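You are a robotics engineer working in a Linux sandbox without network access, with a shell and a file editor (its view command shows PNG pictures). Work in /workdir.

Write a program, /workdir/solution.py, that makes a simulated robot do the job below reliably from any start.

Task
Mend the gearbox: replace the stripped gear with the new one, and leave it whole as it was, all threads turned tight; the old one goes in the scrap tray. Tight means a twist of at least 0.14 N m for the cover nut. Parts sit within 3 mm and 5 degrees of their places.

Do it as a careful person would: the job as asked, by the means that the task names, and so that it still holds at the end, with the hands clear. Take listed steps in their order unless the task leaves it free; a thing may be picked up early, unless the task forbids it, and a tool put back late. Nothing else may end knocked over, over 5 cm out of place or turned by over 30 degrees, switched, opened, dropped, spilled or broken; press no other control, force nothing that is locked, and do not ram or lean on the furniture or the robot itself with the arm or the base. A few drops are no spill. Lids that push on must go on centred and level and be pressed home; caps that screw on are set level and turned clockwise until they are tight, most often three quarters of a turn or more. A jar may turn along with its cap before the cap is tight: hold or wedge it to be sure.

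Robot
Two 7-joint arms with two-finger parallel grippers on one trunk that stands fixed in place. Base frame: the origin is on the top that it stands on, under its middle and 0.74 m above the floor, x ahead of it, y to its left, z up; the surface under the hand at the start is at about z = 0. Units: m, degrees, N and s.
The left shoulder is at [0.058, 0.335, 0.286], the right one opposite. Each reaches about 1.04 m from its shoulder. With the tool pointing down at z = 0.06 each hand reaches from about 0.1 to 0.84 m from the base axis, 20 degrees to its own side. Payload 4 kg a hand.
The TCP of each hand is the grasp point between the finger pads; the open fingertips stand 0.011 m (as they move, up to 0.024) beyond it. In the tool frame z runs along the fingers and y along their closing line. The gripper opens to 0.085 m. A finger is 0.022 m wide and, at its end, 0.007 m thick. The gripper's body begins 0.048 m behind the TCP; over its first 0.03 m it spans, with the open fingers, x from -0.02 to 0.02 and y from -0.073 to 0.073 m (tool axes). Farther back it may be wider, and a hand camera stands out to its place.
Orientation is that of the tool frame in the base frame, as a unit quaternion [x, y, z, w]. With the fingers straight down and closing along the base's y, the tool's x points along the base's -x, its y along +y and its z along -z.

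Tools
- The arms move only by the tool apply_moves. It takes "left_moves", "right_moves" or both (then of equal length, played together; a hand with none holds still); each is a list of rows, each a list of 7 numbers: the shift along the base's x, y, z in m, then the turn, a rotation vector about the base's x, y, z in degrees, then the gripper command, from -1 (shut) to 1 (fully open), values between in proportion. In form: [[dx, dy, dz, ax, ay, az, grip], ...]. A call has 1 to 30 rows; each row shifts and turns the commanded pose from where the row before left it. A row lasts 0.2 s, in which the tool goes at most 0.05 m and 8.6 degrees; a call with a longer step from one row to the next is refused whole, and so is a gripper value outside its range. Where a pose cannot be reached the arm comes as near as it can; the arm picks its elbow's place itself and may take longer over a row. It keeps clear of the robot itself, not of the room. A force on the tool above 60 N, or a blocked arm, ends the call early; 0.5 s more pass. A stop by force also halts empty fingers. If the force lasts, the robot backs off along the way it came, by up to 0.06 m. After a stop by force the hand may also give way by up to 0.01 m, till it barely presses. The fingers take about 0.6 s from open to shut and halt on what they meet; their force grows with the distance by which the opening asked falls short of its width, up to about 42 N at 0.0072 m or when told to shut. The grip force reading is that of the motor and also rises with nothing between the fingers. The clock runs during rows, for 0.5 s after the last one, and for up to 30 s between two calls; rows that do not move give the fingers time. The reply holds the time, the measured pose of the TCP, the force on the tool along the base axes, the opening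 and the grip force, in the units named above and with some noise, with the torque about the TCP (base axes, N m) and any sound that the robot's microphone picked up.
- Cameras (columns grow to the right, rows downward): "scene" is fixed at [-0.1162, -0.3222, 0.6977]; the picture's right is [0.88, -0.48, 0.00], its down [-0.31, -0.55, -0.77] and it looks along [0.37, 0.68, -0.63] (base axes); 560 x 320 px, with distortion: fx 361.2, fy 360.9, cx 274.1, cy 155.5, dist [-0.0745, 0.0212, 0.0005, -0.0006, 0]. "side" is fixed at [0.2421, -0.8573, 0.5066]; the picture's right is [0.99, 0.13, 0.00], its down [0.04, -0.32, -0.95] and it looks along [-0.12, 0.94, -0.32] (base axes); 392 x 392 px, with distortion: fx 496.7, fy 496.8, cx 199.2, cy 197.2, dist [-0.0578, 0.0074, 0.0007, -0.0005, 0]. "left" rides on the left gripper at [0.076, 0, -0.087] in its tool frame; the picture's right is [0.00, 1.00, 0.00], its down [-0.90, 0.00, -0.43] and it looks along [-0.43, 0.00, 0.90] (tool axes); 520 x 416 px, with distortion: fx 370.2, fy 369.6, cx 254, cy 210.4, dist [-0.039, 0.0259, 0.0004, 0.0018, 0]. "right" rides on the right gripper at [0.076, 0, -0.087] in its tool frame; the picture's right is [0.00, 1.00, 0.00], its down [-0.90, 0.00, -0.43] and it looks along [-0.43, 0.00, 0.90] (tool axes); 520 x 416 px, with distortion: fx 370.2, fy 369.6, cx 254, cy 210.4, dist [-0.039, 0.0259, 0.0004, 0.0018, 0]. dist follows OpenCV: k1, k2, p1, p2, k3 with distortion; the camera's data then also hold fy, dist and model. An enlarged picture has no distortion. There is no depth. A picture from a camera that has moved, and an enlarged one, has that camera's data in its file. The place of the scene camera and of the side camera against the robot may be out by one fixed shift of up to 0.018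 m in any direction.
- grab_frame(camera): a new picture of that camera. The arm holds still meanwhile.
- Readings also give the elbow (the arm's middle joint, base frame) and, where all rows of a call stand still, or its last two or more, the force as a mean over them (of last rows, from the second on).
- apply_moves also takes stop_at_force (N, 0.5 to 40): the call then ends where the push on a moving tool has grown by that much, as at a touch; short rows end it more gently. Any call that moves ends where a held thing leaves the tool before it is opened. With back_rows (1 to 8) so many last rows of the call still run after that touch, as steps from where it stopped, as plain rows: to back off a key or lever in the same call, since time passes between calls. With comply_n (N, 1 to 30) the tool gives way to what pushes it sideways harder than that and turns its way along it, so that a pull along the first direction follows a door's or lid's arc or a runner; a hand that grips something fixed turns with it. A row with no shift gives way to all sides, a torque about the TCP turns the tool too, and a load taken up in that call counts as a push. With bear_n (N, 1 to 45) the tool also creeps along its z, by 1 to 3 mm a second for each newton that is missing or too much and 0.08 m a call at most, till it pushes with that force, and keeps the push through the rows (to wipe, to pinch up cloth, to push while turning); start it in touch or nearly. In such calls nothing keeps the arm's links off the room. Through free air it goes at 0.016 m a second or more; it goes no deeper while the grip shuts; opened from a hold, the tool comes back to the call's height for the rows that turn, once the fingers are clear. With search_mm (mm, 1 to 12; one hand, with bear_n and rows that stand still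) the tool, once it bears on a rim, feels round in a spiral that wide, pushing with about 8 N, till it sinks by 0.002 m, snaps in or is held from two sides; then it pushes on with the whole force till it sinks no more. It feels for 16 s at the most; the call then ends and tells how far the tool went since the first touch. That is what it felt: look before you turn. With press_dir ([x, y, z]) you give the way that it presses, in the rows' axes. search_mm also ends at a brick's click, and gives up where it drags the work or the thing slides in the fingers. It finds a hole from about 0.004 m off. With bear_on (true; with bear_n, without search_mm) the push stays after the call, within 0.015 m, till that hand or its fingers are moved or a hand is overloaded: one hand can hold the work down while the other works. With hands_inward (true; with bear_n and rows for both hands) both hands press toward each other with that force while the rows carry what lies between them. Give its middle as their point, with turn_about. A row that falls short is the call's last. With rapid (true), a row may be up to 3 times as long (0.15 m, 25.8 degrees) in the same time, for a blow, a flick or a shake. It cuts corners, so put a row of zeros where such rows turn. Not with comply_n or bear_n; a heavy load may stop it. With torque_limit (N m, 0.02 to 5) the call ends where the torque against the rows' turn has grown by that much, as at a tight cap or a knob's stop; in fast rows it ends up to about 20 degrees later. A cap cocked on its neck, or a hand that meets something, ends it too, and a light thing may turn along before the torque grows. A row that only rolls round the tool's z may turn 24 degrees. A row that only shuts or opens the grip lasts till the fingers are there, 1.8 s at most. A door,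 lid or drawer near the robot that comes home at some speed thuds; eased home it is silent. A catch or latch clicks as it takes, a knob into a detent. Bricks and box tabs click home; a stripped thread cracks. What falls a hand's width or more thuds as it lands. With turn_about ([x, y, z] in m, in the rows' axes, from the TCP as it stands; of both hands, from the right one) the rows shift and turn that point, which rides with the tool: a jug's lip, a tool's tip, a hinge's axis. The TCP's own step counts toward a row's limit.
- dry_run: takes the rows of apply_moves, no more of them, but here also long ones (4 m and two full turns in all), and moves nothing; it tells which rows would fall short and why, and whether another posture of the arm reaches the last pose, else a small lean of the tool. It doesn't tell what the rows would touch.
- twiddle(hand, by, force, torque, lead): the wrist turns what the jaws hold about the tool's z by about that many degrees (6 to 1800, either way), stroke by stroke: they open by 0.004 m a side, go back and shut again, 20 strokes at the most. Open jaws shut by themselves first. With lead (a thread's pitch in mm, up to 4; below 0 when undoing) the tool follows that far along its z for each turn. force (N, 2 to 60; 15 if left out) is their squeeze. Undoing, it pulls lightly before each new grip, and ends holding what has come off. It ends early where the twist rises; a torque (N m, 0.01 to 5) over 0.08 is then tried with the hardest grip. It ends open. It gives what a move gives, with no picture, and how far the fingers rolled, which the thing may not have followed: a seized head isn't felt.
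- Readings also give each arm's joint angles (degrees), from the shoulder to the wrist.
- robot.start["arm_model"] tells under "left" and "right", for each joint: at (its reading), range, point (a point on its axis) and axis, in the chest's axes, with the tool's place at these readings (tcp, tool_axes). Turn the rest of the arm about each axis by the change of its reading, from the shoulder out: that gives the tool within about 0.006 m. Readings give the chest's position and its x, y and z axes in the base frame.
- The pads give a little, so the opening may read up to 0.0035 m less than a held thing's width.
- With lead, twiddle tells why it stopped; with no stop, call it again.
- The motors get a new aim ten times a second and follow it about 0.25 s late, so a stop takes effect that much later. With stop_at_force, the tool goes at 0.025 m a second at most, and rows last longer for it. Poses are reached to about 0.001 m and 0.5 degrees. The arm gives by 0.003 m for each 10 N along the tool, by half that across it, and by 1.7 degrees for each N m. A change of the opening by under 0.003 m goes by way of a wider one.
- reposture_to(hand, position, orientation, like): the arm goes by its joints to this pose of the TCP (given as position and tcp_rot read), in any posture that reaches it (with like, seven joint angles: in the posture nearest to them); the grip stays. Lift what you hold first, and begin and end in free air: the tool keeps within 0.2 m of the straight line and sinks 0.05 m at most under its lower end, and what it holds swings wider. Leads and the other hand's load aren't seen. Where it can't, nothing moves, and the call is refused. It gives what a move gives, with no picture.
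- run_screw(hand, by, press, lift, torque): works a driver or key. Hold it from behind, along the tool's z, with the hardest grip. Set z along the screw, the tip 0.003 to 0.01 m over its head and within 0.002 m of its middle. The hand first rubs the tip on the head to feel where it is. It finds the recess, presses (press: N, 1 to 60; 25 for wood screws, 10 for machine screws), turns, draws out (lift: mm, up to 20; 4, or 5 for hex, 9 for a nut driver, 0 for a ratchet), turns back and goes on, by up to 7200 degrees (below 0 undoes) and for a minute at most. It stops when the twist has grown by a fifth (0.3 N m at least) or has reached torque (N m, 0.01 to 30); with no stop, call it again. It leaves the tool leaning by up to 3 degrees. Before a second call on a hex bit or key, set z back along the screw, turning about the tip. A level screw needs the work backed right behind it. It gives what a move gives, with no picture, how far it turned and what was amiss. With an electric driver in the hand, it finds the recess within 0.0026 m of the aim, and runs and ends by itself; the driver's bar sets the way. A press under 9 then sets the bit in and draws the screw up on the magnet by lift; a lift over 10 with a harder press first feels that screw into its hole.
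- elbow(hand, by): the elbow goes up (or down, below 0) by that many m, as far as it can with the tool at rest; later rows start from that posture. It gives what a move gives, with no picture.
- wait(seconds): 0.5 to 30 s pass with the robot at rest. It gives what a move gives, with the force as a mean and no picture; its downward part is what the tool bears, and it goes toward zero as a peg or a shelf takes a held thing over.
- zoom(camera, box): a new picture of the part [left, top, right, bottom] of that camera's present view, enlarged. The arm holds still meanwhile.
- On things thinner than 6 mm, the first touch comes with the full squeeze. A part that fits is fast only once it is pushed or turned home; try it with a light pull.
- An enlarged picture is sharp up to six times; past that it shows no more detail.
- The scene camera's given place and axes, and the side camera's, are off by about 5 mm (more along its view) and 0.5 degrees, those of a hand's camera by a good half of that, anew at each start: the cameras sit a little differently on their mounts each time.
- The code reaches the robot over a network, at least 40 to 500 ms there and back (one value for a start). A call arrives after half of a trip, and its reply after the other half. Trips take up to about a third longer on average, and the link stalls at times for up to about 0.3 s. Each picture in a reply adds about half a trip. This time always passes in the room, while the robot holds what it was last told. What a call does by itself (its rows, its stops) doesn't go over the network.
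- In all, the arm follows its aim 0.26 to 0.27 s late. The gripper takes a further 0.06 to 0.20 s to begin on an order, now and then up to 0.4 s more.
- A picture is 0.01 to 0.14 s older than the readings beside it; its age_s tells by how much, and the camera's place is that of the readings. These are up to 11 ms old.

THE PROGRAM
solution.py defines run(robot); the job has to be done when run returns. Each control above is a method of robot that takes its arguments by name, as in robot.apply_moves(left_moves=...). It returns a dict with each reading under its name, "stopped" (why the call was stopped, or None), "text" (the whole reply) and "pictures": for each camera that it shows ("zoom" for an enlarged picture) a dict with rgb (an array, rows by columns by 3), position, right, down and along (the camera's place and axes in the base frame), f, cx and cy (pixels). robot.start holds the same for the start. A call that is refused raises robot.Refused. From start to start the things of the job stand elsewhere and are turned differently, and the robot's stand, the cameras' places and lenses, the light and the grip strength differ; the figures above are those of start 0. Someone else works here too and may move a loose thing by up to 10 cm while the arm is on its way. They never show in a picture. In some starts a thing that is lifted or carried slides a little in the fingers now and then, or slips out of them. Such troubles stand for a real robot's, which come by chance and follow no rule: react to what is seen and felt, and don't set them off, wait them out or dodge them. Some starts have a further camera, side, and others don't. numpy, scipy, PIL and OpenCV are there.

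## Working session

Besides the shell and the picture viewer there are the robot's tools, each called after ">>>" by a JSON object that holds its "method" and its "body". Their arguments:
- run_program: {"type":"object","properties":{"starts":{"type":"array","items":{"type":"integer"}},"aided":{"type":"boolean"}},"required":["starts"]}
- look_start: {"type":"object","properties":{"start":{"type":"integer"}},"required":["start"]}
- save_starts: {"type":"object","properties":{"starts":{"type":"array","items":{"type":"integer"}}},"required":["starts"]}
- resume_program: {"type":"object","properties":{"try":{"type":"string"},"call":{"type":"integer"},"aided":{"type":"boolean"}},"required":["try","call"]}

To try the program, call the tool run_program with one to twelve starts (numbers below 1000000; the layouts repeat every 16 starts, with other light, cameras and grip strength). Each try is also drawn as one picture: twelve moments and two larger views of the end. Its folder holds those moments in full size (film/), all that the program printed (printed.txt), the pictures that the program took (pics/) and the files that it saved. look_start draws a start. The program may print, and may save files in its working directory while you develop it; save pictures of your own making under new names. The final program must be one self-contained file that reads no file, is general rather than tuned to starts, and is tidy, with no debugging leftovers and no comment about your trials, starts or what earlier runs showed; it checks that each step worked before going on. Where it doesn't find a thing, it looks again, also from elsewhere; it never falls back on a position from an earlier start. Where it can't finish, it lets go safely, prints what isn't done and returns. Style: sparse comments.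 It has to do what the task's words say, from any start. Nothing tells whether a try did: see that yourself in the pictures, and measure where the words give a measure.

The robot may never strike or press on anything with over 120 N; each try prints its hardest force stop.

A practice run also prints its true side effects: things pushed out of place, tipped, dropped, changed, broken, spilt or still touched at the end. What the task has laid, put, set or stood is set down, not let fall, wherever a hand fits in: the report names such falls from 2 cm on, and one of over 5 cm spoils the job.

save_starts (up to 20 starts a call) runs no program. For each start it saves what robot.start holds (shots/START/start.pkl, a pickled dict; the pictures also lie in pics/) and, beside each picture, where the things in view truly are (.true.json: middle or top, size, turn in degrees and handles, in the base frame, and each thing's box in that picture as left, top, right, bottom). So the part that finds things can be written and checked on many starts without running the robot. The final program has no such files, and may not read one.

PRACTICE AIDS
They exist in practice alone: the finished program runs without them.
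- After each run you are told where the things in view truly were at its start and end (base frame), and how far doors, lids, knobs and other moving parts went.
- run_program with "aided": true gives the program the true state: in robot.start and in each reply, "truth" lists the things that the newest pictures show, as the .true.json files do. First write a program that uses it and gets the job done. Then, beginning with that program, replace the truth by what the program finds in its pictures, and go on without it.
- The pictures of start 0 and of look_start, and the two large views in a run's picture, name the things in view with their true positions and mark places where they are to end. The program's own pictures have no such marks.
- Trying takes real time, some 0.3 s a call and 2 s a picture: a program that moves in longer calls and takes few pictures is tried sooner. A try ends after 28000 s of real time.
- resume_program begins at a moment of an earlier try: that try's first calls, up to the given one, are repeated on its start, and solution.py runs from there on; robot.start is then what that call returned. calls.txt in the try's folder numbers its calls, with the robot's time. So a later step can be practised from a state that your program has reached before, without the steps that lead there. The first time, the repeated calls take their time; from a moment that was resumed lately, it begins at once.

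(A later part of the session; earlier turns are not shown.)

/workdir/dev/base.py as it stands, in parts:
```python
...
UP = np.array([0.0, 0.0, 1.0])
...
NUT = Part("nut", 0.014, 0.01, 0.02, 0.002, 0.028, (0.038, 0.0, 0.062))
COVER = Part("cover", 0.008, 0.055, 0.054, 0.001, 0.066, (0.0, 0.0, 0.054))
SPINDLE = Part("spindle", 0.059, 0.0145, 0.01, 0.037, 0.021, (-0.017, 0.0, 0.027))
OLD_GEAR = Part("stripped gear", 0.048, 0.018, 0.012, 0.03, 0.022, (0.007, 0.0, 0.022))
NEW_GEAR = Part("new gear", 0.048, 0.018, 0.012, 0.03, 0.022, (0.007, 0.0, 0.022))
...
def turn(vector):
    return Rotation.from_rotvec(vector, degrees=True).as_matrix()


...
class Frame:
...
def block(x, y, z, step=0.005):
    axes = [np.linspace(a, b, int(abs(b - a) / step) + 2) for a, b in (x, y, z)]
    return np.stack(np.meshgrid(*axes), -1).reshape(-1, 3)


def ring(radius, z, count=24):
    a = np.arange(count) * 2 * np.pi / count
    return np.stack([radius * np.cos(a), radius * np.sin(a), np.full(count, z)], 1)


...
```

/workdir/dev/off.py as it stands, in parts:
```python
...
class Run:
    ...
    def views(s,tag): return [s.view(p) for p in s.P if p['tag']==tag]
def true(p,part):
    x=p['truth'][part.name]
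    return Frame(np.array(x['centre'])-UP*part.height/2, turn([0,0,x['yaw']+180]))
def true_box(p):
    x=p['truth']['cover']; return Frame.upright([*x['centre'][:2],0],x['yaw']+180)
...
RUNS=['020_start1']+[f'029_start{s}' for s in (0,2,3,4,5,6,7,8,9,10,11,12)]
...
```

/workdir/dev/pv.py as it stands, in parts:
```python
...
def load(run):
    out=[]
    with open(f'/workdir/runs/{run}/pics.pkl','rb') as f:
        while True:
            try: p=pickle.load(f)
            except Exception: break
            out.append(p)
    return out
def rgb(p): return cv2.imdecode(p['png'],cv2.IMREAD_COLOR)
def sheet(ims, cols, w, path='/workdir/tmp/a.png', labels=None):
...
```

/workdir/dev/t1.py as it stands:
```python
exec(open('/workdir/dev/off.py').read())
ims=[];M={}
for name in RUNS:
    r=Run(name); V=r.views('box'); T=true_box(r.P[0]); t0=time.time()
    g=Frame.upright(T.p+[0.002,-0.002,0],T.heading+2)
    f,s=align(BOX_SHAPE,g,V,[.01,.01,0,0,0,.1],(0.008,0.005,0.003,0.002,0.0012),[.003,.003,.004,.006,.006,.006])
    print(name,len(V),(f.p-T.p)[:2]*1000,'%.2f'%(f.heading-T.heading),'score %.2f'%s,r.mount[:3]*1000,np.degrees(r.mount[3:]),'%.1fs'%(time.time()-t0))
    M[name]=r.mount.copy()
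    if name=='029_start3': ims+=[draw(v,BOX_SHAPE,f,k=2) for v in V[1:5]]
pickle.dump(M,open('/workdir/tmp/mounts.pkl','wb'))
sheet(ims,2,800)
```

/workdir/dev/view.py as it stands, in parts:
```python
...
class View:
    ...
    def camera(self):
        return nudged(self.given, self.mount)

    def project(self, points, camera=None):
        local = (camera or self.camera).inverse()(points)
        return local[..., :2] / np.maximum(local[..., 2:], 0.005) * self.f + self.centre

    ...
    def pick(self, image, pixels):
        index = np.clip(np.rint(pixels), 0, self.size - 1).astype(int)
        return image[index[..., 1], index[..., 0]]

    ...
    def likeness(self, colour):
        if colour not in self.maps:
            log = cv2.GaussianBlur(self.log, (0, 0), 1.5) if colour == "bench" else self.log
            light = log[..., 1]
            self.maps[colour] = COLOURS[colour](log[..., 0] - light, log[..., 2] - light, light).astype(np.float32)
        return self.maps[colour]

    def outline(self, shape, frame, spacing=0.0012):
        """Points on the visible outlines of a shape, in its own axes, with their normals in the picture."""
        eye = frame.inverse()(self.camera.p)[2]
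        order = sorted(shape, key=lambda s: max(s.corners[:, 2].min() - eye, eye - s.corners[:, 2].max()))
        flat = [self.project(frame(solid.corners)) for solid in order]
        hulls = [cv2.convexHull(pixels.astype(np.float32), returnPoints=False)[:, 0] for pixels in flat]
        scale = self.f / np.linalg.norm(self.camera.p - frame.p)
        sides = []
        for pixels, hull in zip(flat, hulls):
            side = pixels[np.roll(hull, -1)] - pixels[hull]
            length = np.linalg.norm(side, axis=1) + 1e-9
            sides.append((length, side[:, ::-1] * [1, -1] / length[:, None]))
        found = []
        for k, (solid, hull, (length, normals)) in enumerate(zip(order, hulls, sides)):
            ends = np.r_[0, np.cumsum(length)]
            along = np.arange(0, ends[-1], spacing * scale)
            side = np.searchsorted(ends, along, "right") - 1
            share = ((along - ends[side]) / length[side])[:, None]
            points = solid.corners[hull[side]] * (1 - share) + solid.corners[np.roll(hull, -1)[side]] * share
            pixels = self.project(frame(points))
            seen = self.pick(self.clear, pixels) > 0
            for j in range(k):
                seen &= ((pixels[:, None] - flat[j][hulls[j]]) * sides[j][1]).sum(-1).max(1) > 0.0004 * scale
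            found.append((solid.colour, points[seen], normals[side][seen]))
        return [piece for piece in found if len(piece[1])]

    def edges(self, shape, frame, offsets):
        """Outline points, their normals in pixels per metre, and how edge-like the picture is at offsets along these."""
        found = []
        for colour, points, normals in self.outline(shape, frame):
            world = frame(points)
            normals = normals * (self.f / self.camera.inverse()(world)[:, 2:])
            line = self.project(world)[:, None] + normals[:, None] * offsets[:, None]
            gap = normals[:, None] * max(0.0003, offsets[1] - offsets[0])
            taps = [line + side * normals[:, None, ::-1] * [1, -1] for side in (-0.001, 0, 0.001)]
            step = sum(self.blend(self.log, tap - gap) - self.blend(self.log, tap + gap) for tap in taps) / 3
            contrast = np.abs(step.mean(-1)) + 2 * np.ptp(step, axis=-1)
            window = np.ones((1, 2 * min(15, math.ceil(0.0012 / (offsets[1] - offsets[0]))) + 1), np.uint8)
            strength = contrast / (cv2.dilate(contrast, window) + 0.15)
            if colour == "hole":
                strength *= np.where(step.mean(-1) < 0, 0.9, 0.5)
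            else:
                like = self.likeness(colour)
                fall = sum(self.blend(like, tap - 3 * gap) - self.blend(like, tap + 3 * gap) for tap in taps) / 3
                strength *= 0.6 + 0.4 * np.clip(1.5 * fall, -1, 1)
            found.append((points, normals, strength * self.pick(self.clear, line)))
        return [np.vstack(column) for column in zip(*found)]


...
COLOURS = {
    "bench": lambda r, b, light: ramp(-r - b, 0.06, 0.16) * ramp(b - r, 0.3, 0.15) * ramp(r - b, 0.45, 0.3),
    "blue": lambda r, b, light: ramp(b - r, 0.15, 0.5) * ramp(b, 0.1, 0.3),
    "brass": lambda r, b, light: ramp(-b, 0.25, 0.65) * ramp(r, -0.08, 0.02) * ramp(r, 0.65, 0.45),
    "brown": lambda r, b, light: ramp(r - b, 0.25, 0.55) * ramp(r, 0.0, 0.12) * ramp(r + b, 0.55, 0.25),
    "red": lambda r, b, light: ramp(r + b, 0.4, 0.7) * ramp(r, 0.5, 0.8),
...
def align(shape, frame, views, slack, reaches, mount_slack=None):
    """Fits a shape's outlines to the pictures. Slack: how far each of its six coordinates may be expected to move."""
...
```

>>> {"method": "run_program", "body": {"starts": [0,3,7,10,13,14,15], "aided": true}}

```text
start 0: the program ran to its end; ended at 299 s after 248 calls; force stops 0; side effects: none; picture: runs/030_start0/film.png
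truly, at the start (base frame, m): new gear middle [0.262, 0.419, 0.024], turned -95.0 degrees; clutch spindle middle [0.16, 0.173, 0.057], turned -90.0 degrees; gear cover middle [0.16, 0.19, 0.058], turned -90.0 degrees; cover nut middle [0.16, 0.228, 0.069], turned -90.0 degrees; stripped gear middle [0.16, 0.197, 0.046], turned -90.0 degrees; scrap tray top [0.177, 0.039, 0.004], turned -106.0 degrees; gearbox leaflet middle [0.391, 0.153, 0.133], turned -89.0 degrees; scrap tray middle [0.177, 0.039, 0.013], turned -106.0 degrees; former cheek middle [0.213, -0.192, 0.02], turned -88.0 degrees; former cheek middle [0.125, -0.192, 0.02], turned -90.0 degrees; cheek rest middle [0.125, -0.192, 0.009], turned -90.0 degrees; gear block middle [0.17, 0.335, 0.009], turned -90.0 degrees; coil former leaflet middle [0.384, -0.36, 0.133], turned -90.0 degrees
truly, at the end (base frame, m): new gear middle [0.32, 0.444, 0.02], turned -89.0 degrees; clutch spindle middle [0.274, 0.23, 0.012], turned -25.0 degrees; gear cover middle [0.064, 0.19, 0.004], turned -94.0 degrees; cover nut middle [0.083, 0.126, 0.007], turned 55.0 degrees; stripped gear middle [0.219, 0.167, 0.014], turned -78.0 degrees; scrap tray top [0.177, 0.039, 0.004], turned -106.0 degrees; gear block middle [0.17, 0.335, 0.009], turned -90.0 degrees; gearbox leaflet middle [0.4, 0.153, 0.133], turned -89.0 degrees; scrap tray middle [0.177, 0.039, 0.013], turned -106.0 degrees
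nut [83, 126, 7] tilt 0; cover [64, 190, 4] tilt 0; spind [274, 230, 12] tilt 104; strip [219, 167, 14] tilt 112; Traceback (most recent call last):
  File "solution.py", line 749, in run
    try: _run(TR)
         ~~~~^^^^
  File "solution.py", line 699, in run
    j.pick(NEW_GEAR); j.draw(0.012); drop(NEW_GEAR)
    ~~~~~~^^^^^^^^^^
  File "solution.py", line 402, in pick
    if seen.tilt > 10: raise Trouble(part.name + ' lies')
                       ^^^^^^^^^^^^^^^^^^^^^^^^^^^^^^^^^^
<run_path>.Trouble: new gear lies

sim 299 s, real 420 s, 248 calls

start 3: the program ran to its end; ended at 330 s after 219 calls; force stops 0; side effects: sg worn was dropped, not set down; picture: runs/030_start3/film.png
truly, at the start (base frame, m): new gear middle [0.238, 0.304, 0.024], turned 177.0 degrees; clutch spindle middle [0.16, 0.173, 0.057], turned -90.0 degrees; gear cover middle [0.16, 0.19, 0.058], turned -90.0 degrees; cover nut middle [0.16, 0.228, 0.069], turned -90.0 degrees; stripped gear middle [0.16, 0.197, 0.046], turned -90.0 degrees; scrap tray top [0.141, 0.032, 0.004], turned -103.0 degrees; gearbox leaflet middle [0.384, 0.193, 0.133], turned -89.0 degrees; scrap tray middle [0.141, 0.032, 0.013], turned -103.0 degrees; former cheek middle [0.213, -0.192, 0.02], turned -88.0 degrees; former cheek middle [0.125, -0.192, 0.02], turned -90.0 degrees; coil former leaflet middle [0.384, -0.36, 0.133], turned -90.0 degrees; cheek rest middle [0.125, -0.192, 0.009], turned -90.0 degrees
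truly, at the end (base frame, m): new gear middle [0.271, 0.176, 0.02], turned -122.0 degrees; clutch spindle middle [0.254, 0.272, 0.012], turned -128.0 degrees; gear cover middle [0.067, 0.149, 0.014], turned -93.0 degrees; cover nut middle [0.083, 0.125, 0.007], turned 61.0 degrees; stripped gear middle [0.21, 0.236, 0.014], turned 69.0 degrees; scrap tray top [0.141, 0.032, 0.004], turned -103.0 degrees; scrap tray middle [0.141, 0.032, 0.013], turned -103.0 degrees; gearbox leaflet middle [0.384, 0.193, 0.133], turned -89.0 degrees; gear block middle [0.17, 0.335, 0.009], turned -90.0 degrees; former cheek middle [0.125, -0.192, 0.02], turned -90.0 degrees; former cheek middle [0.213, -0.192, 0.02], turned -88.0 degrees; cheek rest middle [0.125, -0.192, 0.009], turned -90.0 degrees; former cheek middle [0.037, -0.192, 0.02], turned -92.0 degrees
nut [83, 125, 7] tilt 0; cover [67, 149, 14] tilt 13; spind [254, 272, 12] tilt 104; strip [252, 205, 14] tilt 112; new g [248, 94, 20] tilt 37; sim 330 s, real 412 s, 219 calls

start 7: the program ran to its end; ended at 220 s after 120 calls; force stops 0; side effects: none; picture: runs/030_start7/film.png
truly, at the start (base frame, m): new gear middle [0.085, 0.101, 0.024], turned -32.0 degrees; clutch spindle middle [0.16, 0.173, 0.057], turned -90.0 degrees; gear cover middle [0.16, 0.19, 0.058], turned -90.0 degrees; cover nut middle [0.16, 0.228, 0.069], turned -90.0 degrees; stripped gear middle [0.16, 0.197, 0.046], turned -90.0 degrees; scrap tray top [0.168, -0.001, 0.004], turned -79.0 degrees; gearbox leaflet middle [0.379, 0.157, 0.133], turned -90.0 degrees; scrap tray middle [0.168, -0.001, 0.013], turned -79.0 degrees; former cheek middle [0.213, -0.192, 0.02], turned -88.0 degrees; former cheek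 middle [0.125, -0.192, 0.02], turned -90.0 degrees; coil former leaflet middle [0.384, -0.36, 0.133], turned -90.0 degrees; cheek rest middle [0.125, -0.192, 0.009], turned -90.0 degrees
truly, at the end (base frame, m): new gear middle [0.085, 0.101, 0.024], turned -32.0 degrees; clutch spindle middle [0.16, 0.173, 0.057], turned -90.0 degrees; gear cover middle [0.034, 0.18, 0.004], turned -92.0 degrees; cover nut middle [0.224, 0.041, 0.01], turned 48.0 degrees; stripped gear middle [0.16, 0.197, 0.046], turned -90.0 degrees; scrap tray top [0.168, -0.001, 0.004], turned -79.0 degrees; gear block middle [0.17, 0.335, 0.009], turned -90.0 degrees; scrap tray middle [0.168, -0.001, 0.013], turned -79.0 degrees; gearbox leaflet middle [0.379, 0.157, 0.133], turned -90.0 degrees; former cheek middle [0.037, -0.192, 0.02], turned -92.0 degrees; former cheek middle [0.125, -0.192, 0.02], turned -90.0 degrees; cheek rest middle [0.125, -0.192, 0.009], turned -90.0 degrees; former cheek middle [0.213, -0.192, 0.02], turned -88.0 degrees
nut [224, 41, 10] tilt 90; cover [34, 180, 4] tilt 0; Traceback (most recent call last):
  File "solution.py", line 749, in run
    try: _run(TR)
         ~~~~^^^^
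  File "solution.py", line 697, in run
    j.pick(SPINDLE); j.draw(0.035); drop(SPINDLE)
    ~~~~~~^^^^^^^^^
  File "solution.py", line 397, in pick
    pose, poses = self.plan_grip(part, frame, leans)
                  ~~~~~~~~~~~~~~^^^^^^^^^^^^^^^^^^^^
  File "solution.py", line 384, in plan_grip
    raise Trouble(f"the {part.name} is out of reach")
<run_path>.Trouble: the spindle is out of reach

sim 220 s, real 296 s, 120 calls

start 10: the program ran to its end; ended at 332 s after 218 calls; force stops 0; side effects: none; picture: runs/030_start10/film.png
truly, at the start (base frame, m): new gear middle [0.064, 0.218, 0.024], turned -33.0 degrees; clutch spindle middle [0.16, 0.173, 0.057], turned -90.0 degrees; gear cover middle [0.16, 0.19, 0.058], turned -90.0 degrees; cover nut middle [0.16, 0.228, 0.069], turned -90.0 degrees; stripped gear middle [0.16, 0.197, 0.046], turned -90.0 degrees; scrap tray top [0.126, 0.012, 0.004], turned -117.0 degrees; gearbox leaflet middle [0.356, 0.119, 0.133], turned -91.0 degrees; former cheek middle [0.213, -0.192, 0.02], turned -88.0 degrees; scrap tray middle [0.126, 0.012, 0.013], turned -117.0 degrees
truly, at the end (base frame, m): new gear middle [0.157, 0.182, 0.054], turned 18.0 degrees; clutch spindle middle [0.206, 0.043, 0.012], turned 16.0 degrees; gear cover middle [0.037, 0.136, 0.004], turned -88.0 degrees; cover nut middle [0.078, 0.114, 0.01], turned -40.0 degrees; stripped gear middle [0.188, 0.108, 0.014], turned 70.0 degrees; scrap tray top [0.126, 0.012, 0.004], turned -117.0 degrees; gearbox leaflet middle [0.356, 0.119, 0.133], turned -91.0 degrees; scrap tray middle [0.126, 0.012, 0.013], turned -117.0 degrees; gear block middle [0.17, 0.335, 0.009], turned -90.0 degrees; former cheek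 middle [0.125, -0.192, 0.02], turned -90.0 degrees; former cheek middle [0.213, -0.192, 0.02], turned -88.0 degrees; narrow wedge block middle [0.065, 0.985, 0.009], turned -90.0 degrees; cheek rest middle [0.125, -0.192, 0.009], turned -90.0 degrees; former cheek middle [0.037, -0.192, 0.02], turned -92.0 degrees
nut [78, 114, 10] tilt 90; cover [37, 136, 4] tilt 0; spind [209, 47, 12] tilt 104; strip [188, 108, 14] tilt 112; new g [157, 182, 54] tilt 37; sim 331 s, real 410 s, 218 calls

start 13: the program ran to its end; ended at 309 s after 177 calls; force stops 0; side effects: none; picture: runs/030_start13/film.png
truly, at the start (base frame, m): new gear middle [0.245, 0.164, 0.024], turned -144.0 degrees; clutch spindle middle [0.16, 0.173, 0.057], turned -90.0 degrees; gear cover middle [0.16, 0.19, 0.058], turned -90.0 degrees; cover nut middle [0.16, 0.228, 0.069], turned -90.0 degrees; stripped gear middle [0.16, 0.197, 0.046], turned -90.0 degrees; scrap tray top [0.169, 0.017, 0.004], turned -91.0 degrees; gearbox leaflet middle [0.384, 0.19, 0.133], turned -90.0 degrees; scrap tray middle [0.169, 0.017, 0.013], turned -91.0 degrees; former cheek middle [0.213, -0.192, 0.02], turned -88.0 degrees; gear block middle [0.17, 0.335, 0.009], turned -90.0 degrees; coil former leaflet middle [0.384, -0.36, 0.133], turned -90.0 degrees; former cheek middle [0.125, -0.192, 0.02], turned -90.0 degrees; cheek rest middle [0.125, -0.192, 0.009], turned -90.0 degrees
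truly, at the end (base frame, m): new gear middle [0.224, 0.11, 0.02], turned -150.0 degrees; clutch spindle middle [0.258, 0.263, 0.012], turned -19.0 degrees; gear cover middle [0.06, 0.191, 0.004], turned -108.0 degrees; stripped gear middle [0.267, 0.213, 0.014], turned -94.0 degrees; scrap tray top [0.169, 0.017, 0.004], turned -91.0 degrees; gearbox leaflet middle [0.394, 0.19, 0.133], turned -89.0 degrees; scrap tray middle [0.169, 0.017, 0.013], turned -91.0 degrees; gear block middle [0.17, 0.335, 0.009], turned -90.0 degrees; former cheek middle [0.213, -0.192, 0.02], turned -88.0 degrees; former cheek middle [0.125, -0.192, 0.02], turned -90.0 degrees; cheek rest middle [0.125, -0.192, 0.009], turned -90.0 degrees; former cheek middle [0.037, -0.195, 0.02], turned -92.0 degrees
nut [69, 127, 10] tilt 90; cover [60, 191, 4] tilt 0; spind [258, 263, 12] tilt 104; strip [267, 213, 14] tilt 112; Traceback (most recent call last):
  File "solution.py", line 749, in run
    try: _run(TR)
         ~~~~^^^^
  File "solution.py", line 699, in run
    j.pick(NEW_GEAR); j.draw(0.012); drop(NEW_GEAR)
    ~~~~~~^^^^^^^^^^
  File "solution.py", line 402, in pick
    if seen.tilt > 10: raise Trouble(part.name + ' lies')
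                       ^^^^^^^^^^^^^^^^^^^^^^^^^^^^^^^^^^
<run_path>.Trouble: new gear lies

sim 308 s, real 398 s, 177 calls

start 14: the program ran to its end; ended at 350 s after 216 calls; force stops 0; side effects: none; picture: runs/030_start14/film.png
truly, at the start (base frame, m): new gear middle [0.066, 0.245, 0.024], turned -143.0 degrees; clutch spindle middle [0.16, 0.173, 0.057], turned -90.0 degrees; gear cover middle [0.16, 0.19, 0.058], turned -90.0 degrees; cover nut middle [0.16, 0.228, 0.069], turned -90.0 degrees; stripped gear middle [0.16, 0.197, 0.046], turned -90.0 degrees; scrap tray top [0.121, 0.0, 0.004], turned -64.0 degrees; gearbox leaflet middle [0.367, 0.194, 0.133], turned -88.0 degrees; former cheek middle [0.213, -0.192, 0.02], turned -88.0 degrees; scrap tray middle [0.121, 0.0, 0.013], turned -64.0 degrees
truly, at the end (base frame, m): new gear middle [0.065, 0.069, 0.014], turned 149.0 degrees; clutch spindle middle [0.244, 0.186, 0.013], turned -89.0 degrees; gear cover middle [0.188, 0.089, 0.01], turned -128.0 degrees; cover nut middle [0.095, 0.124, 0.007], turned 59.0 degrees; stripped gear middle [0.008, 0.192, 0.02], turned -90.0 degrees; scrap tray top [0.121, 0.0, 0.004], turned -64.0 degrees; gearbox leaflet middle [0.367, 0.194, 0.133], turned -88.0 degrees; scrap tray middle [0.121, 0.0, 0.013], turned -64.0 degrees; gear block middle [0.17, 0.335, 0.009], turned -90.0 degrees; former cheek middle [0.125, -0.192, 0.02], turned -90.0 degrees; former cheek middle [0.213, -0.192, 0.02], turned -88.0 degrees; cheek rest middle [0.125, -0.192, 0.009], turned -90.0 degrees; narrow wedge block middle [0.065, 0.985, 0.009], turned -90.0 degrees; former cheek middle [0.037, -0.192, 0.02], turned -92.0 degrees
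nut [95, 125, 7] tilt 0; cover [188, 89, 10] tilt 13; spind [243, 186, 13] tilt 91; strip [8, 192, 20] tilt 37; new g [65, 69, 14] tilt 112; sim 349 s, real 423 s, 216 calls

start 15: the program ran to its end; ended at 392 s after 225 calls; force stops 0; side effects: none; picture: runs/030_start15/film.png
truly, at the start (base frame, m): new gear middle [0.06, 0.141, 0.024], turned 34.0 degrees; clutch spindle middle [0.16, 0.173, 0.057], turned -90.0 degrees; gear cover middle [0.16, 0.19, 0.058], turned -90.0 degrees; cover nut middle [0.16, 0.228, 0.069], turned -90.0 degrees; scrap tray top [0.13, 0.023, 0.004], turned -67.0 degrees; gearbox leaflet middle [0.362, 0.169, 0.133], turned -96.0 degrees; scrap tray middle [0.13, 0.023, 0.013], turned -67.0 degrees; former cheek middle [0.213, -0.192, 0.02], turned -88.0 degrees
truly, at the end (base frame, m): new gear middle [0.233, 0.114, 0.014], turned 153.0 degrees; clutch spindle middle [0.237, 0.235, 0.012], turned 90.0 degrees; gear cover middle [0.195, 0.057, 0.024], turned -86.0 degrees; cover nut middle [0.222, 0.101, 0.007], turned 87.0 degrees; stripped gear middle [0.278, 0.188, 0.014], turned -159.0 degrees; scrap tray top [0.13, 0.023, 0.004], turned -67.0 degrees; scrap tray middle [0.13, 0.023, 0.013], turned -67.0 degrees; gearbox leaflet middle [0.388, 0.164, 0.133], turned -92.0 degrees; gear block middle [0.17, 0.335, 0.009], turned -90.0 degrees; former cheek middle [0.125, -0.192, 0.02], turned -90.0 degrees; former cheek middle [0.213, -0.192, 0.02], turned -88.0 degrees; narrow wedge block middle [0.065, 0.985, 0.009], turned -90.0 degrees; cheek rest middle [0.125, -0.192, 0.009], turned -90.0 degrees; former cheek middle [0.037, -0.192, 0.02], turned -92.0 degrees
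nut [222, 100, 7] tilt 0; cover [195, 57, 24] tilt 9; spind [237, 235, 12] tilt 104; strip [253, 198, 14] tilt 112; new g [233, 114, 14] tilt 112; sim 392 s, real 471 s, 225 calls
```

```bash
cd /workdir; for s in 0 13 15; do echo "-- $s"; grep -n -E 'gearb\[' runs/030_start$s/log.txt | tail -n +2 | cut -c1-210 | head -4; done; echo; grep -E 'new g\[' runs/030_start0/log.txt | tail -n +2| cut -c1-170 | head -5;  grep -E 'new g\[' runs/030_start13/log.txt | tail -n +2| cut -c1-170 | head -4; echo; grep -o -E '^[0-9]* [a-z0-9]* t[0-9.]*|nut\[[^]]*\]' runs/030_start13/log.txt | grep -B1 nut | tail -24 | tr '\n' ' '; python3 dev/pv.py 6 265 '030_start1[05]' 'near spindle' 'near new' 'near nut' 'near cover'
```

```text
-- 0
160:155 app28 t247.0 [299.5 206.2 114.9] y-225.8 l-24.5 F[-1.5, 0.0, 0.3] M[-0.07, -0.08, -0.03] w85.2 g0  gearb[400, 153, 133] y-89 t0 forme[125, -192, 20] y-90 t0 
-- 13
144:139 app26 t258.4 [283.8 234.5 117.3] y-225.7 l-25.0 F[-1.4, 0.9, -0.2] M[-0.09, -0.1, 0.0] w85.0 g0  gearb[385, 190, 133] y-90 t0 forme[213, -192, 20] y-88 t0 
176:170 app28 t301.6 [292.4 184.5 116.7] y-225.6 l-25.1 F[-0.9, 1.6, -0.2] M[-0.05, -0.03, -0.05] w85.4 g0  gearb[393, 190, 133] y-89 t0 
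180:173 app1 t304.6 [293.6 184.5 116.9] y-225.6 l-25.0 F[0.7, 0.4, -0.1] M[0.01, 0.01, 0.04] w22.0 g0  gearb[394, 190, 133] y-89 t0 
-- 15
91:88 app26 t192.3 [249.0 73.8 114.8] y-225.3 l-24.7 F[0.7, 0.0, 0.2] M[0.01, -0.01, 0.01] w85.3 g0  gearb[368, 168, 133] y-95 t0 
155:150 app26 t281.5 [263.6 208.3 117.1] y-225.2 l-24.8 F[-1.0, 0.7, 0.9] M[-0.08, -0.16, -0.02] w85.1 g0  gearb[369, 167, 133] y-95 t0 forme[125, -192, 20] y-90 t0 
159:153 app1 t284.1 [264.2 208.3 116.5] y-225.3 l-24.7 F[-1.0, 0.2, 0.1] M[0.01, -0.04, -0.02] w22.3 g0  gearb[370, 167, 133] y-95 t0 
188:182 app28 t327.0 [282.8 172.2 116.6] y-225.3 l-24.8 F[-0.5, 0.4, 1.3] M[-0.07, -0.1, 0.0] w85.1 g0  gearb[388, 164, 133] y-92 t0 forme[37, -192, 20] y-92 t0 

244 app13 t297.4 [262.0 418.3 82.9] y-255.8 l-15.1 F[-0.6, 0.1, 0.4] M[-0.01, 0.05, -0.04] w21.2 g0  new g[318, 443, 21] y-89 t37 
245 app1 t298.2 [262.1 417.2 84.5] y-255.8 l-15.1 F[-0.6, -0.7, 1.1] M[-0.04, -0.01, 0.0] w21.2 g0  new g[319, 443, 20] y-89 t37 
246 app1 t298.9 [263.0 415.0 84.3] y-255.8 l-15.1 F[-0.2, 0.3, -0.3] M[0.02, 0.01, -0.01] w21.2 g0  new g[320, 444, 20] y-89 t37 
175 app13 t308.4 [246.0 162.4 84.7] y-225.5 l0.2 F[0.6, 0.6, -0.6] M[-0.01, 0.03, 0.01] w22.5 g0  new g[230, 126, 21] y175 t79 forme[37, -195, 20] y-92 t0 

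nut[160, 228, 74] 56 app10 t130.1 nut[160, 228, 74] 57 app9 t134.0 nut[160, 228, 74] -- 59 app10 t140.5 nut[160, 228, 74] 60 app9 t144.2 nut[160, 228, 75] -- 64 app9 t154.2 nut[160, 228, 76] 65 app5 t155.9 nut[161, 229, 80] 67 app1 t157.1 nut[161, 229, 84] 70 app11 t161.9 nut[69, 127, 10] -- 98 app6 t201.9 nut[57, 2, 10] 99 app1 t203.0 nut[44, -132, 10] 32
```

View /workdir/tmp/a.png

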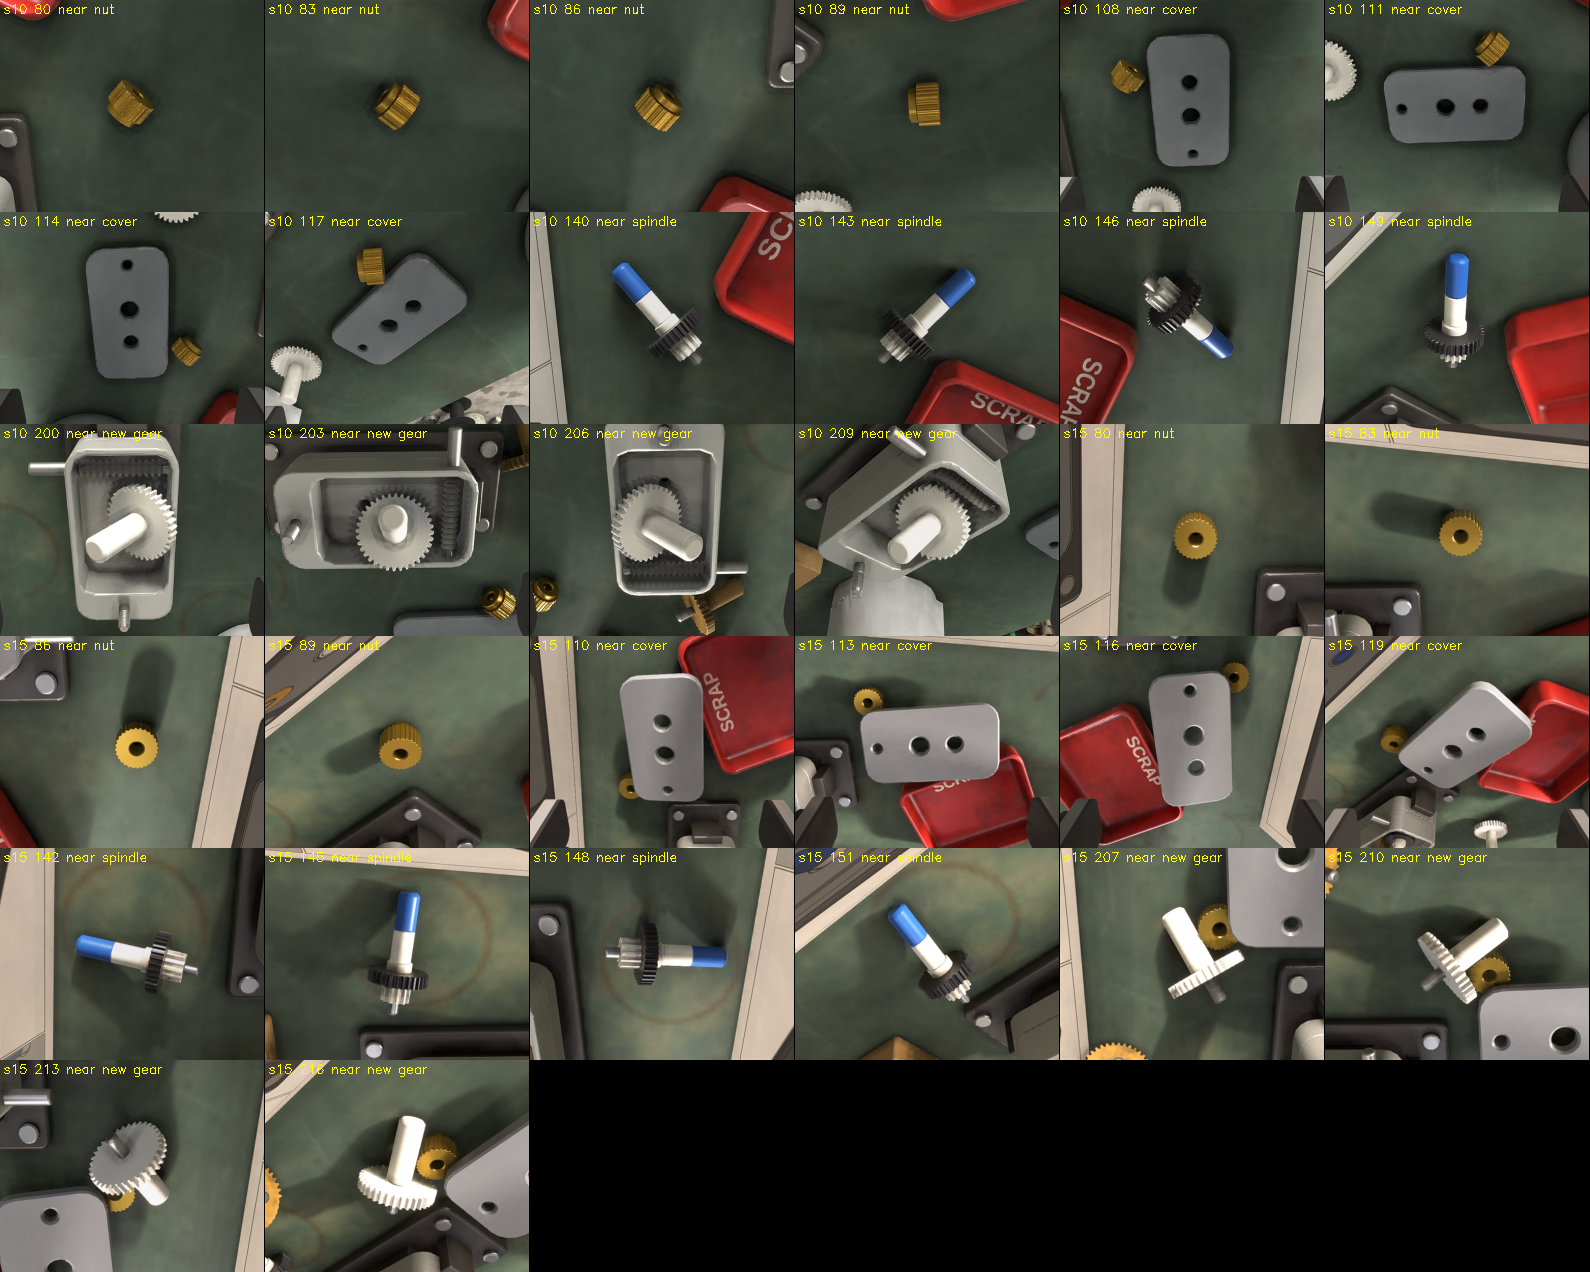

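```bash
cd /workdir; sed -n '176,186p' runs/030_start13/log.txt | cut -c1-200; echo; grep -n -B7 -m2 'new g\[318' runs/030_start0/log.txt | cut -c1-180; python3 - <<'EOF'
import sys; sys.path.insert(0,'/workdir/dev')
from pv import *
ims=[];lab=[]
for s,ns in ((15,(142,148,207)),(10,(89,)),(14,None)):
    P=load(f'030_start{s}')
    for p in P:
        if (ns and p['n'] in ns): ims.append(rgb(p)); lab.append((s,p['n']))
P=load('030_start0'); ims.append(rgb(P[-2])); lab.append('s0'); P=load('030_start13'); ims.append(rgb(P[-2])); lab.append('s13')
sheet(ims,3,520,labels=lab)
EOF
```

```text
170 app28 t301.6 [292.4 184.5 116.7] y-225.6 l-25.1 F[-0.9, 1.6, -0.2] M[-0.05, -0.03, -0.05] w85.4 g0  gearb[393, 190, 133] y-89 t0 
171 pic near stripped gear
172 dry ok
# == pick new gear
173 app1 t304.6 [293.6 184.5 116.9] y-225.6 l-25.0 F[0.7, 0.4, -0.1] M[0.01, 0.01, 0.04] w22.0 g0  gearb[394, 190, 133] y-89 t0 
174 dry ok
175 app13 t308.4 [246.0 162.4 84.7] y-225.5 l0.2 F[0.6, 0.6, -0.6] M[-0.01, 0.03, 0.01] w22.5 g0  new g[230, 126, 21] y175 t79 forme[37, -195, 20] y-92 t0 
176 pic wide new gear
177 pic look new gear
# Traceback (most recent call last):
  File "solution.py", line 749, in run

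244-237 dry no
245-238 dry no
246-239 dry no
247-240 dry no
248-241 dry no
249-242 dry no
250-243 dry ok
251:244 app13 t297.4 [262.0 418.3 82.9] y-255.8 l-15.1 F[-0.6, 0.1, 0.4] M[-0.01, 0.05, -0.04] w21.2 g0  new g[318, 443, 21] y-89 t37 
```

View /workdir/tmp/a.png

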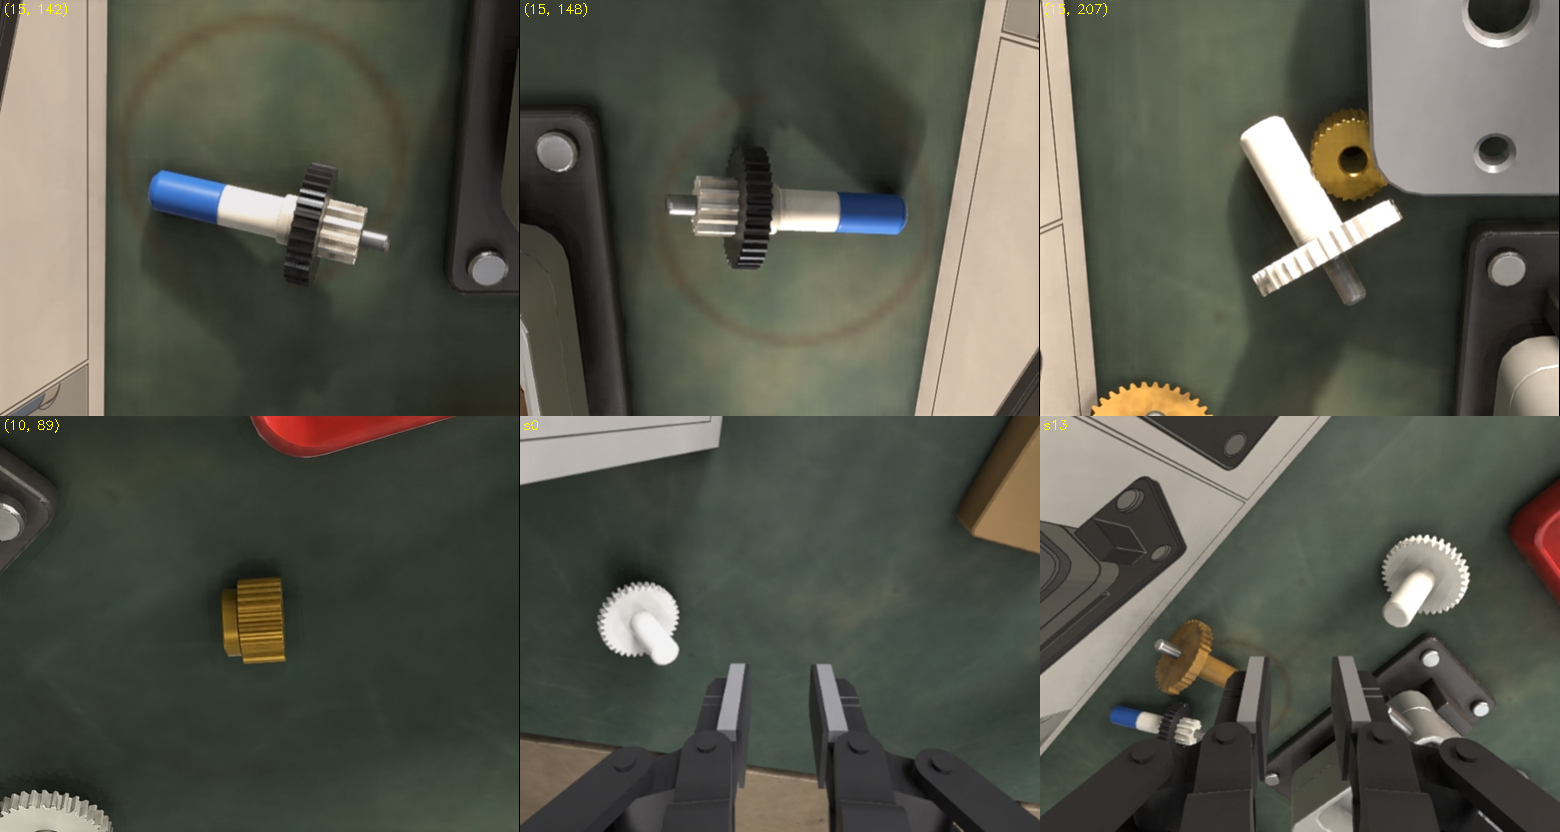

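```bash
cd /workdir; cat > dev/shapes.py <<'EOF'


@dataclass(frozen=True, eq=False)
class Solid:
    """A convex piece of a thing, in one colour."""
    colour: str
    corners: np.ndarray


def lathe(colour, *profile, at=(0, 0)):
    """A round solid from (radius, height) pairs in mm."""
    return Solid(colour, np.vstack([ring(r, z) + [*at, 0] for r, z in profile]) / 1000)


def slab(colour, length, width, corner, *heights, at=(0, 0)):
    """A plate with round corners, in mm."""
    arc = ring(corner, 0, 16) @ turn([0, 0, 11.25])
    outline = arc + np.sign(arc) * [length / 2 - corner, width / 2 - corner, 0]
    return Solid(colour, np.vstack([outline + [*at, z] for z in heights]) / 1000)


def gear_shape(colour, radius):
    return (lathe(colour, (radius, 13), (radius, 17.5)), lathe(colour, (5.9, 17.5), (5.9, 47), (4.9, 48)),
            lathe(colour, (4.9, 48)), lathe("steel", (2.5, 0), (2.5, 13)))


def placed(shape, offset):
    return tuple(Solid(solid.colour, solid.corners + offset) for solid in shape)


SHAPES = {
    NUT: (lathe("brass", (9.7, 3.7), (9.7, 14)), lathe("brass", (9.6, 14)), lathe("brass", (7.8, 0), (7.8, 3.7)),
          lathe("hole", (3.3, 13.8))),
    COVER: (slab("grey", 95, 54.3, 12, 2, 6.8), slab("grey", 93.3, 52.6, 11.5, 8),
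            *(lathe("hole", (r, 7.3), at=(x, 0)) for x, r in ((-17, 5.5), (7, 6.5), (38, 3.3)))),
    SPINDLE: (lathe("blue", (5, 42), (5, 57.3), (3.5, 59)), lathe("blue", (3.5, 59)), lathe("white", (5, 22), (5, 42)),
              lathe("dark", (13.8, 17), (13.8, 22)), lathe("white", (6.7, 7), (6.7, 17)), lathe("steel", (2, 0), (2, 7))),
    OLD_GEAR: gear_shape("brown", 17.7),
    NEW_GEAR: gear_shape("white", 18.3),
}
TRAY_SHAPE = (slab("red", 100, 85, 10, 3, 25),)
BOX_SHAPE = (*placed(SHAPES[SPINDLE][:2], SPINDLE.seat), *placed(SHAPES[NUT][:2], NUT.seat), *placed(SHAPES[COVER][:2], COVER.seat))
EOF
python3 - <<'EOF'
s=open('/workdir/dev/view.py').read()
s=s.replace("order = sorted(shape, key=lambda s: max(s.corners[:, 2].min() - eye, eye - s.corners[:, 2].max()))",
"""order = sorted(shape, key=lambda s: max(s.corners[:, 2].min() - eye, eye - s.corners[:, 2].max())
                       - 0.002 * (s.colour == "hole") + 1e-4 * np.ptp(s.corners[:, 2]))""")
s=s.replace('''            else:
                like = self.likeness(colour)
                fall''','''            elif colour == "steel":
                strength *= 0.8
            else:
                like = self.likeness(colour)
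                fall''')
s=s.replace('''    def outline(self''','''    def evidence(self, colour, size):
        """How much more a pixel has the colour than its surroundings have."""
        if (colour, size) not in self.maps:
            like = self.likeness(colour) * self.clear
            spread = size * self.f / self.camera.p[2]
            around = cv2.blur(like, (int(3 * spread) | 1,) * 2) / (cv2.blur(np.float32(self.clear), (int(3 * spread) | 1,) * 2) + 1e-3)
            self.maps[colour, size] = (cv2.GaussianBlur(like, (0, 0), 0.0015 * self.f / self.camera.p[2]) - 0.8 * around) * self.clear
        return self.maps[colour, size]

    def outline(self''')
s+='''

def body_points(shape):
    """Points spread through the coloured solids, by colour."""
    random, found = np.random.default_rng(0), []
    for solid in shape:
        if solid.colour in COLOURS and np.ptp(solid.corners[:, 2]) > 0:
            middle = solid.corners.mean(0)
            corners = solid.corners[random.permutation(len(solid.corners))[:20]]
            found.append((solid.colour, middle + (corners - middle) * random.uniform(0.55, 0.92, (20, 1))))
    return found


def colour_match(views, colour, size, points):
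    """Mean evidence for a colour at the points, over the views that show them."""
    total, count = 0.0, 0.6
    for view in views:
        pixels = view.project(points)
        total, count = total + view.pick(view.evidence(colour, size), pixels), count + view.pick(view.clear, pixels)
    return total / count


def poses_by_colour(shape, views, spots, count, upright):
    """Likely poses of a shape whose first solid lies at one of the spots."""
    random, groups = np.random.default_rng(0), body_points(shape)
    anchor = shape[0].corners.mean(0)
    size = round(float(np.ptp(np.vstack([solid.corners for solid in shape]), axis=0).max()) / 2, 3)
    probes = np.vstack([ring(0.3 * np.ptp(shape[0].corners[:, 1]), 0, 6), np.zeros(3)])
    value = colour_match(views, shape[0].colour, size, spots[:, None] + probes).mean(1)
    for _ in range(count):
        spot = spots[value.argmax()]
        if value.max() < 0.08:
            return
        value[np.linalg.norm(spots - spot, axis=1) < 0.012 + size / 2] = 0
        at = spot + random.normal(0, 0.25 * size, (2000, 3)) * [1, 1, not upright]
        if upright:
            turns = Rotation.from_rotvec(random.uniform(0, 2 * np.pi, (2000, 1)) * UP)
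        else:
            turns = Rotation.from_quat(random.normal(size=(2000, 4)))
        for spread in np.geomspace(1, 0.1, 8):
            R = turns.as_matrix().transpose(0, 2, 1)
            clouds = [(points - anchor) @ R + at[:, None] for _, points in groups]
            score = np.mean([colour_match(views, colour, size, cloud).mean(1) for (colour, _), cloud in zip(groups, clouds)], 0)
            score += 30 * np.minimum(0, np.min([cloud[..., 2].min(1) for cloud in clouds], 0))
            best = np.argsort(-score)[:40]
            frame = Frame(at[best[0]], R[best[0]].T) * Frame(-anchor)
            parents, fresh = np.tile(best, 12), spread * (np.arange(480) >= 40)[:, None]
            at = at[parents] + fresh * random.normal(0, 0.005, (480, 3)) * [1, 1, not upright]
            turns = Rotation.from_rotvec(fresh * random.normal(0, 0.3, (480, 3)) * [not upright, not upright, 1]) * turns[parents]
        yield frame, float(score[best[0]])
'''
open('/workdir/dev/view.py','w').write(s)
EOF
python3 dev/t1.py; cat > dev/t5.py <<'EOF'
exec(open('/workdir/dev/off.py').read())
grid=block((-0.08,0.42),(-0.25,0.58),(0,0),0.004)[::2]
for name in RUNS:
    r=Run(name); V=r.views('survey'); p=[q for q in r.P if q['tag']=='survey'][-1]; T=true_box(p); out=name[4:]
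    x=p['truth']['tray']
    for nm,shape,Tp in (('box',BOX_SHAPE,T.p),('tray',TRAY_SHAPE,np.array(x['centre'])),('gear',SHAPES[NEW_GEAR],true(p,NEW_GEAR).p)):
        t0=time.time(); res=[]
        for f,c in poses_by_colour(shape,V,grid+UP*shape[0].corners[:,2].mean(),8,True):
            f,s=align(shape,f,V,[.01,.01,0,0,0,.1],(0.008,0.005,0.003))
            res.append((np.linalg.norm((f.p-Tp)[:2])*1000,c,s))
        good=[q for q in res if q[0]<12]; bad=sorted([q for q in res if q[0]>=12],key=lambda q:-q[1]*q[2])
        out+=' | %s %s / %s %.1fs'%(nm,'e%.0f %.2f %.2f #%d'%(*good[0],res.index(good[0])) if good else 'NONE','%.2f %.2f'%bad[0][1:] if bad else '-',time.time()-t0)
    print(out)
EOF
python3 dev/t5.py
```

```text
020_start1 4 [0.5  0.02] 0.36 score 0.64 [-1.86  0.62  1.61] [ 0.33  0.28 -0.02] 0.6s
029_start0 5 [-0.28 -0.24] -0.28 score 0.64 [-2.01  0.79 -1.14] [ 0.31 -0.1  -0.07] 0.7s
029_start2 5 [-0.21 -0.22] -0.20 score 0.64 [3.13 2.51 2.4 ] [0.16 0.11 0.06] 0.7s
029_start3 5 [-0.18 -0.41] -0.37 score 0.67 [-0.82  0.99 -1.91] [0.31 0.21 0.18] 0.7s
029_start4 5 [-0.18 -0.03] -0.13 score 0.65 [0.34 0.56 2.7 ] [ 0.13 -0.02  0.15] 0.7s
029_start5 5 [-0.27 -0.18] 0.10 score 0.68 [1.43 4.94 6.1 ] [-0.07 -0.06  0.07] 0.8s
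029_start6 5 [-0.24 -0.09] -0.22 score 0.64 [-0.47 -0.75  8.26] [ 0.21 -0.06  0.36] 1.0s
029_start7 5 [-0.11 -0.81] 0.01 score 0.66 [-1.33 -2.86 -4.43] [0.11 0.44 0.23] 0.8s
029_start8 5 [ 0.03 -0.13] 0.08 score 0.65 [-0.88 -1.27  1.07] [0.04 0.12 0.24] 0.8s
029_start9 5 [0.06 0.02] -0.13 score 0.64 [-0.44  0.79 -2.93] [-0.12 -0.04 -0.08] 0.8s
029_start10 5 [-0.19  0.01] -0.28 score 0.68 [1.48 1.38 4.81] [0.06 0.11 0.4 ] 0.8s
029_start11 5 [ 0.08 -0.25] -0.16 score 0.66 [-0.03  0.79  8.03] [-0.1  -0.04  0.24] 1.0s
029_start12 5 [ 0.06 -0.24] 0.10 score 0.64 [-2.67 -1.82  4.97] [ 0.12 -0.19 -0.16] 0.8s
start1 | box e0 0.68 0.41 #0 / 0.25 0.22 1.3s | tray e0 0.58 0.51 #0 / 0.33 0.13 1.1s | gear e1 0.63 0.34 #0 / 0.50 0.15 1.7s
start0 | box e3 0.65 0.36 #0 / 0.24 0.21 1.2s | tray e2 0.55 0.41 #0 / 0.30 0.14 1.2s | gear e5 0.61 0.36 #0 / 0.51 0.11 2.3s
start2 | box e4 0.59 0.33 #0 / 0.25 0.22 1.5s | tray e5 0.57 0.40 #0 / 0.33 0.11 1.5s | gear e4 0.66 0.27 #0 / 0.48 0.14 2.0s
start3 | box e0 0.67 0.44 #0 / 0.22 0.18 3.2s | tray e2 0.58 0.48 #0 / - 1.8s | gear e2 0.63 0.37 #0 / 0.50 0.17 1.8s
start4 | box e0 0.68 0.41 #0 / 0.23 0.17 1.4s | tray e1 0.60 0.52 #0 / - 1.6s | gear e1 0.64 0.36 #0 / 0.48 0.13 2.2s
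start5 | box e5 0.58 0.32 #0 / 0.22 0.17 1.5s | tray e5 0.58 0.41 #0 / 0.30 0.12 1.6s | gear e6 0.63 0.29 #0 / 0.46 0.12 2.1s
start6 | box e2 0.65 0.36 #0 / 0.26 0.22 1.5s | tray e1 0.47 0.52 #0 / 0.27 0.14 1.6s | gear e3 0.62 0.38 #0 / 0.49 0.15 2.0s
start7 | box e3 0.61 0.29 #0 / 0.22 0.22 1.8s | tray e5 0.52 0.46 #0 / 0.46 0.29 1.5s | gear e3 0.58 0.28 #0 / 0.49 0.14 1.7s
start8 | box e1 0.66 0.39 #0 / 0.21 0.17 1.2s | tray e1 0.58 0.44 #0 / 0.33 0.14 1.7s | gear e2 0.63 0.32 #0 / 0.49 0.14 2.0s
start9 | box e2 0.64 0.38 #0 / 0.18 0.17 1.5s | tray e1 0.57 0.44 #0 / 0.29 0.15 1.6s | gear e3 0.62 0.35 #0 / 0.48 0.13 1.7s
start10 | box e2 0.67 0.36 #0 / 0.23 0.15 1.3s | tray e2 0.54 0.49 #0 / - 1.6s | gear e2 0.62 0.36 #0 / 0.45 0.16 2.1s
start11 | box e1 0.63 0.35 #0 / 0.21 0.16 1.7s | tray e2 0.55 0.51 #0 / 0.36 0.15 1.7s | gear e2 0.57 0.25 #0 / 0.23 0.21 2.0s
start12 | box e5 0.64 0.33 #0 / 0.20 0.15 1.7s | tray e7 0.56 0.49 #0 / 0.37 0.19 1.2s | gear e4 0.59 0.28 #0 / 0.46 0.16 1.3s
```

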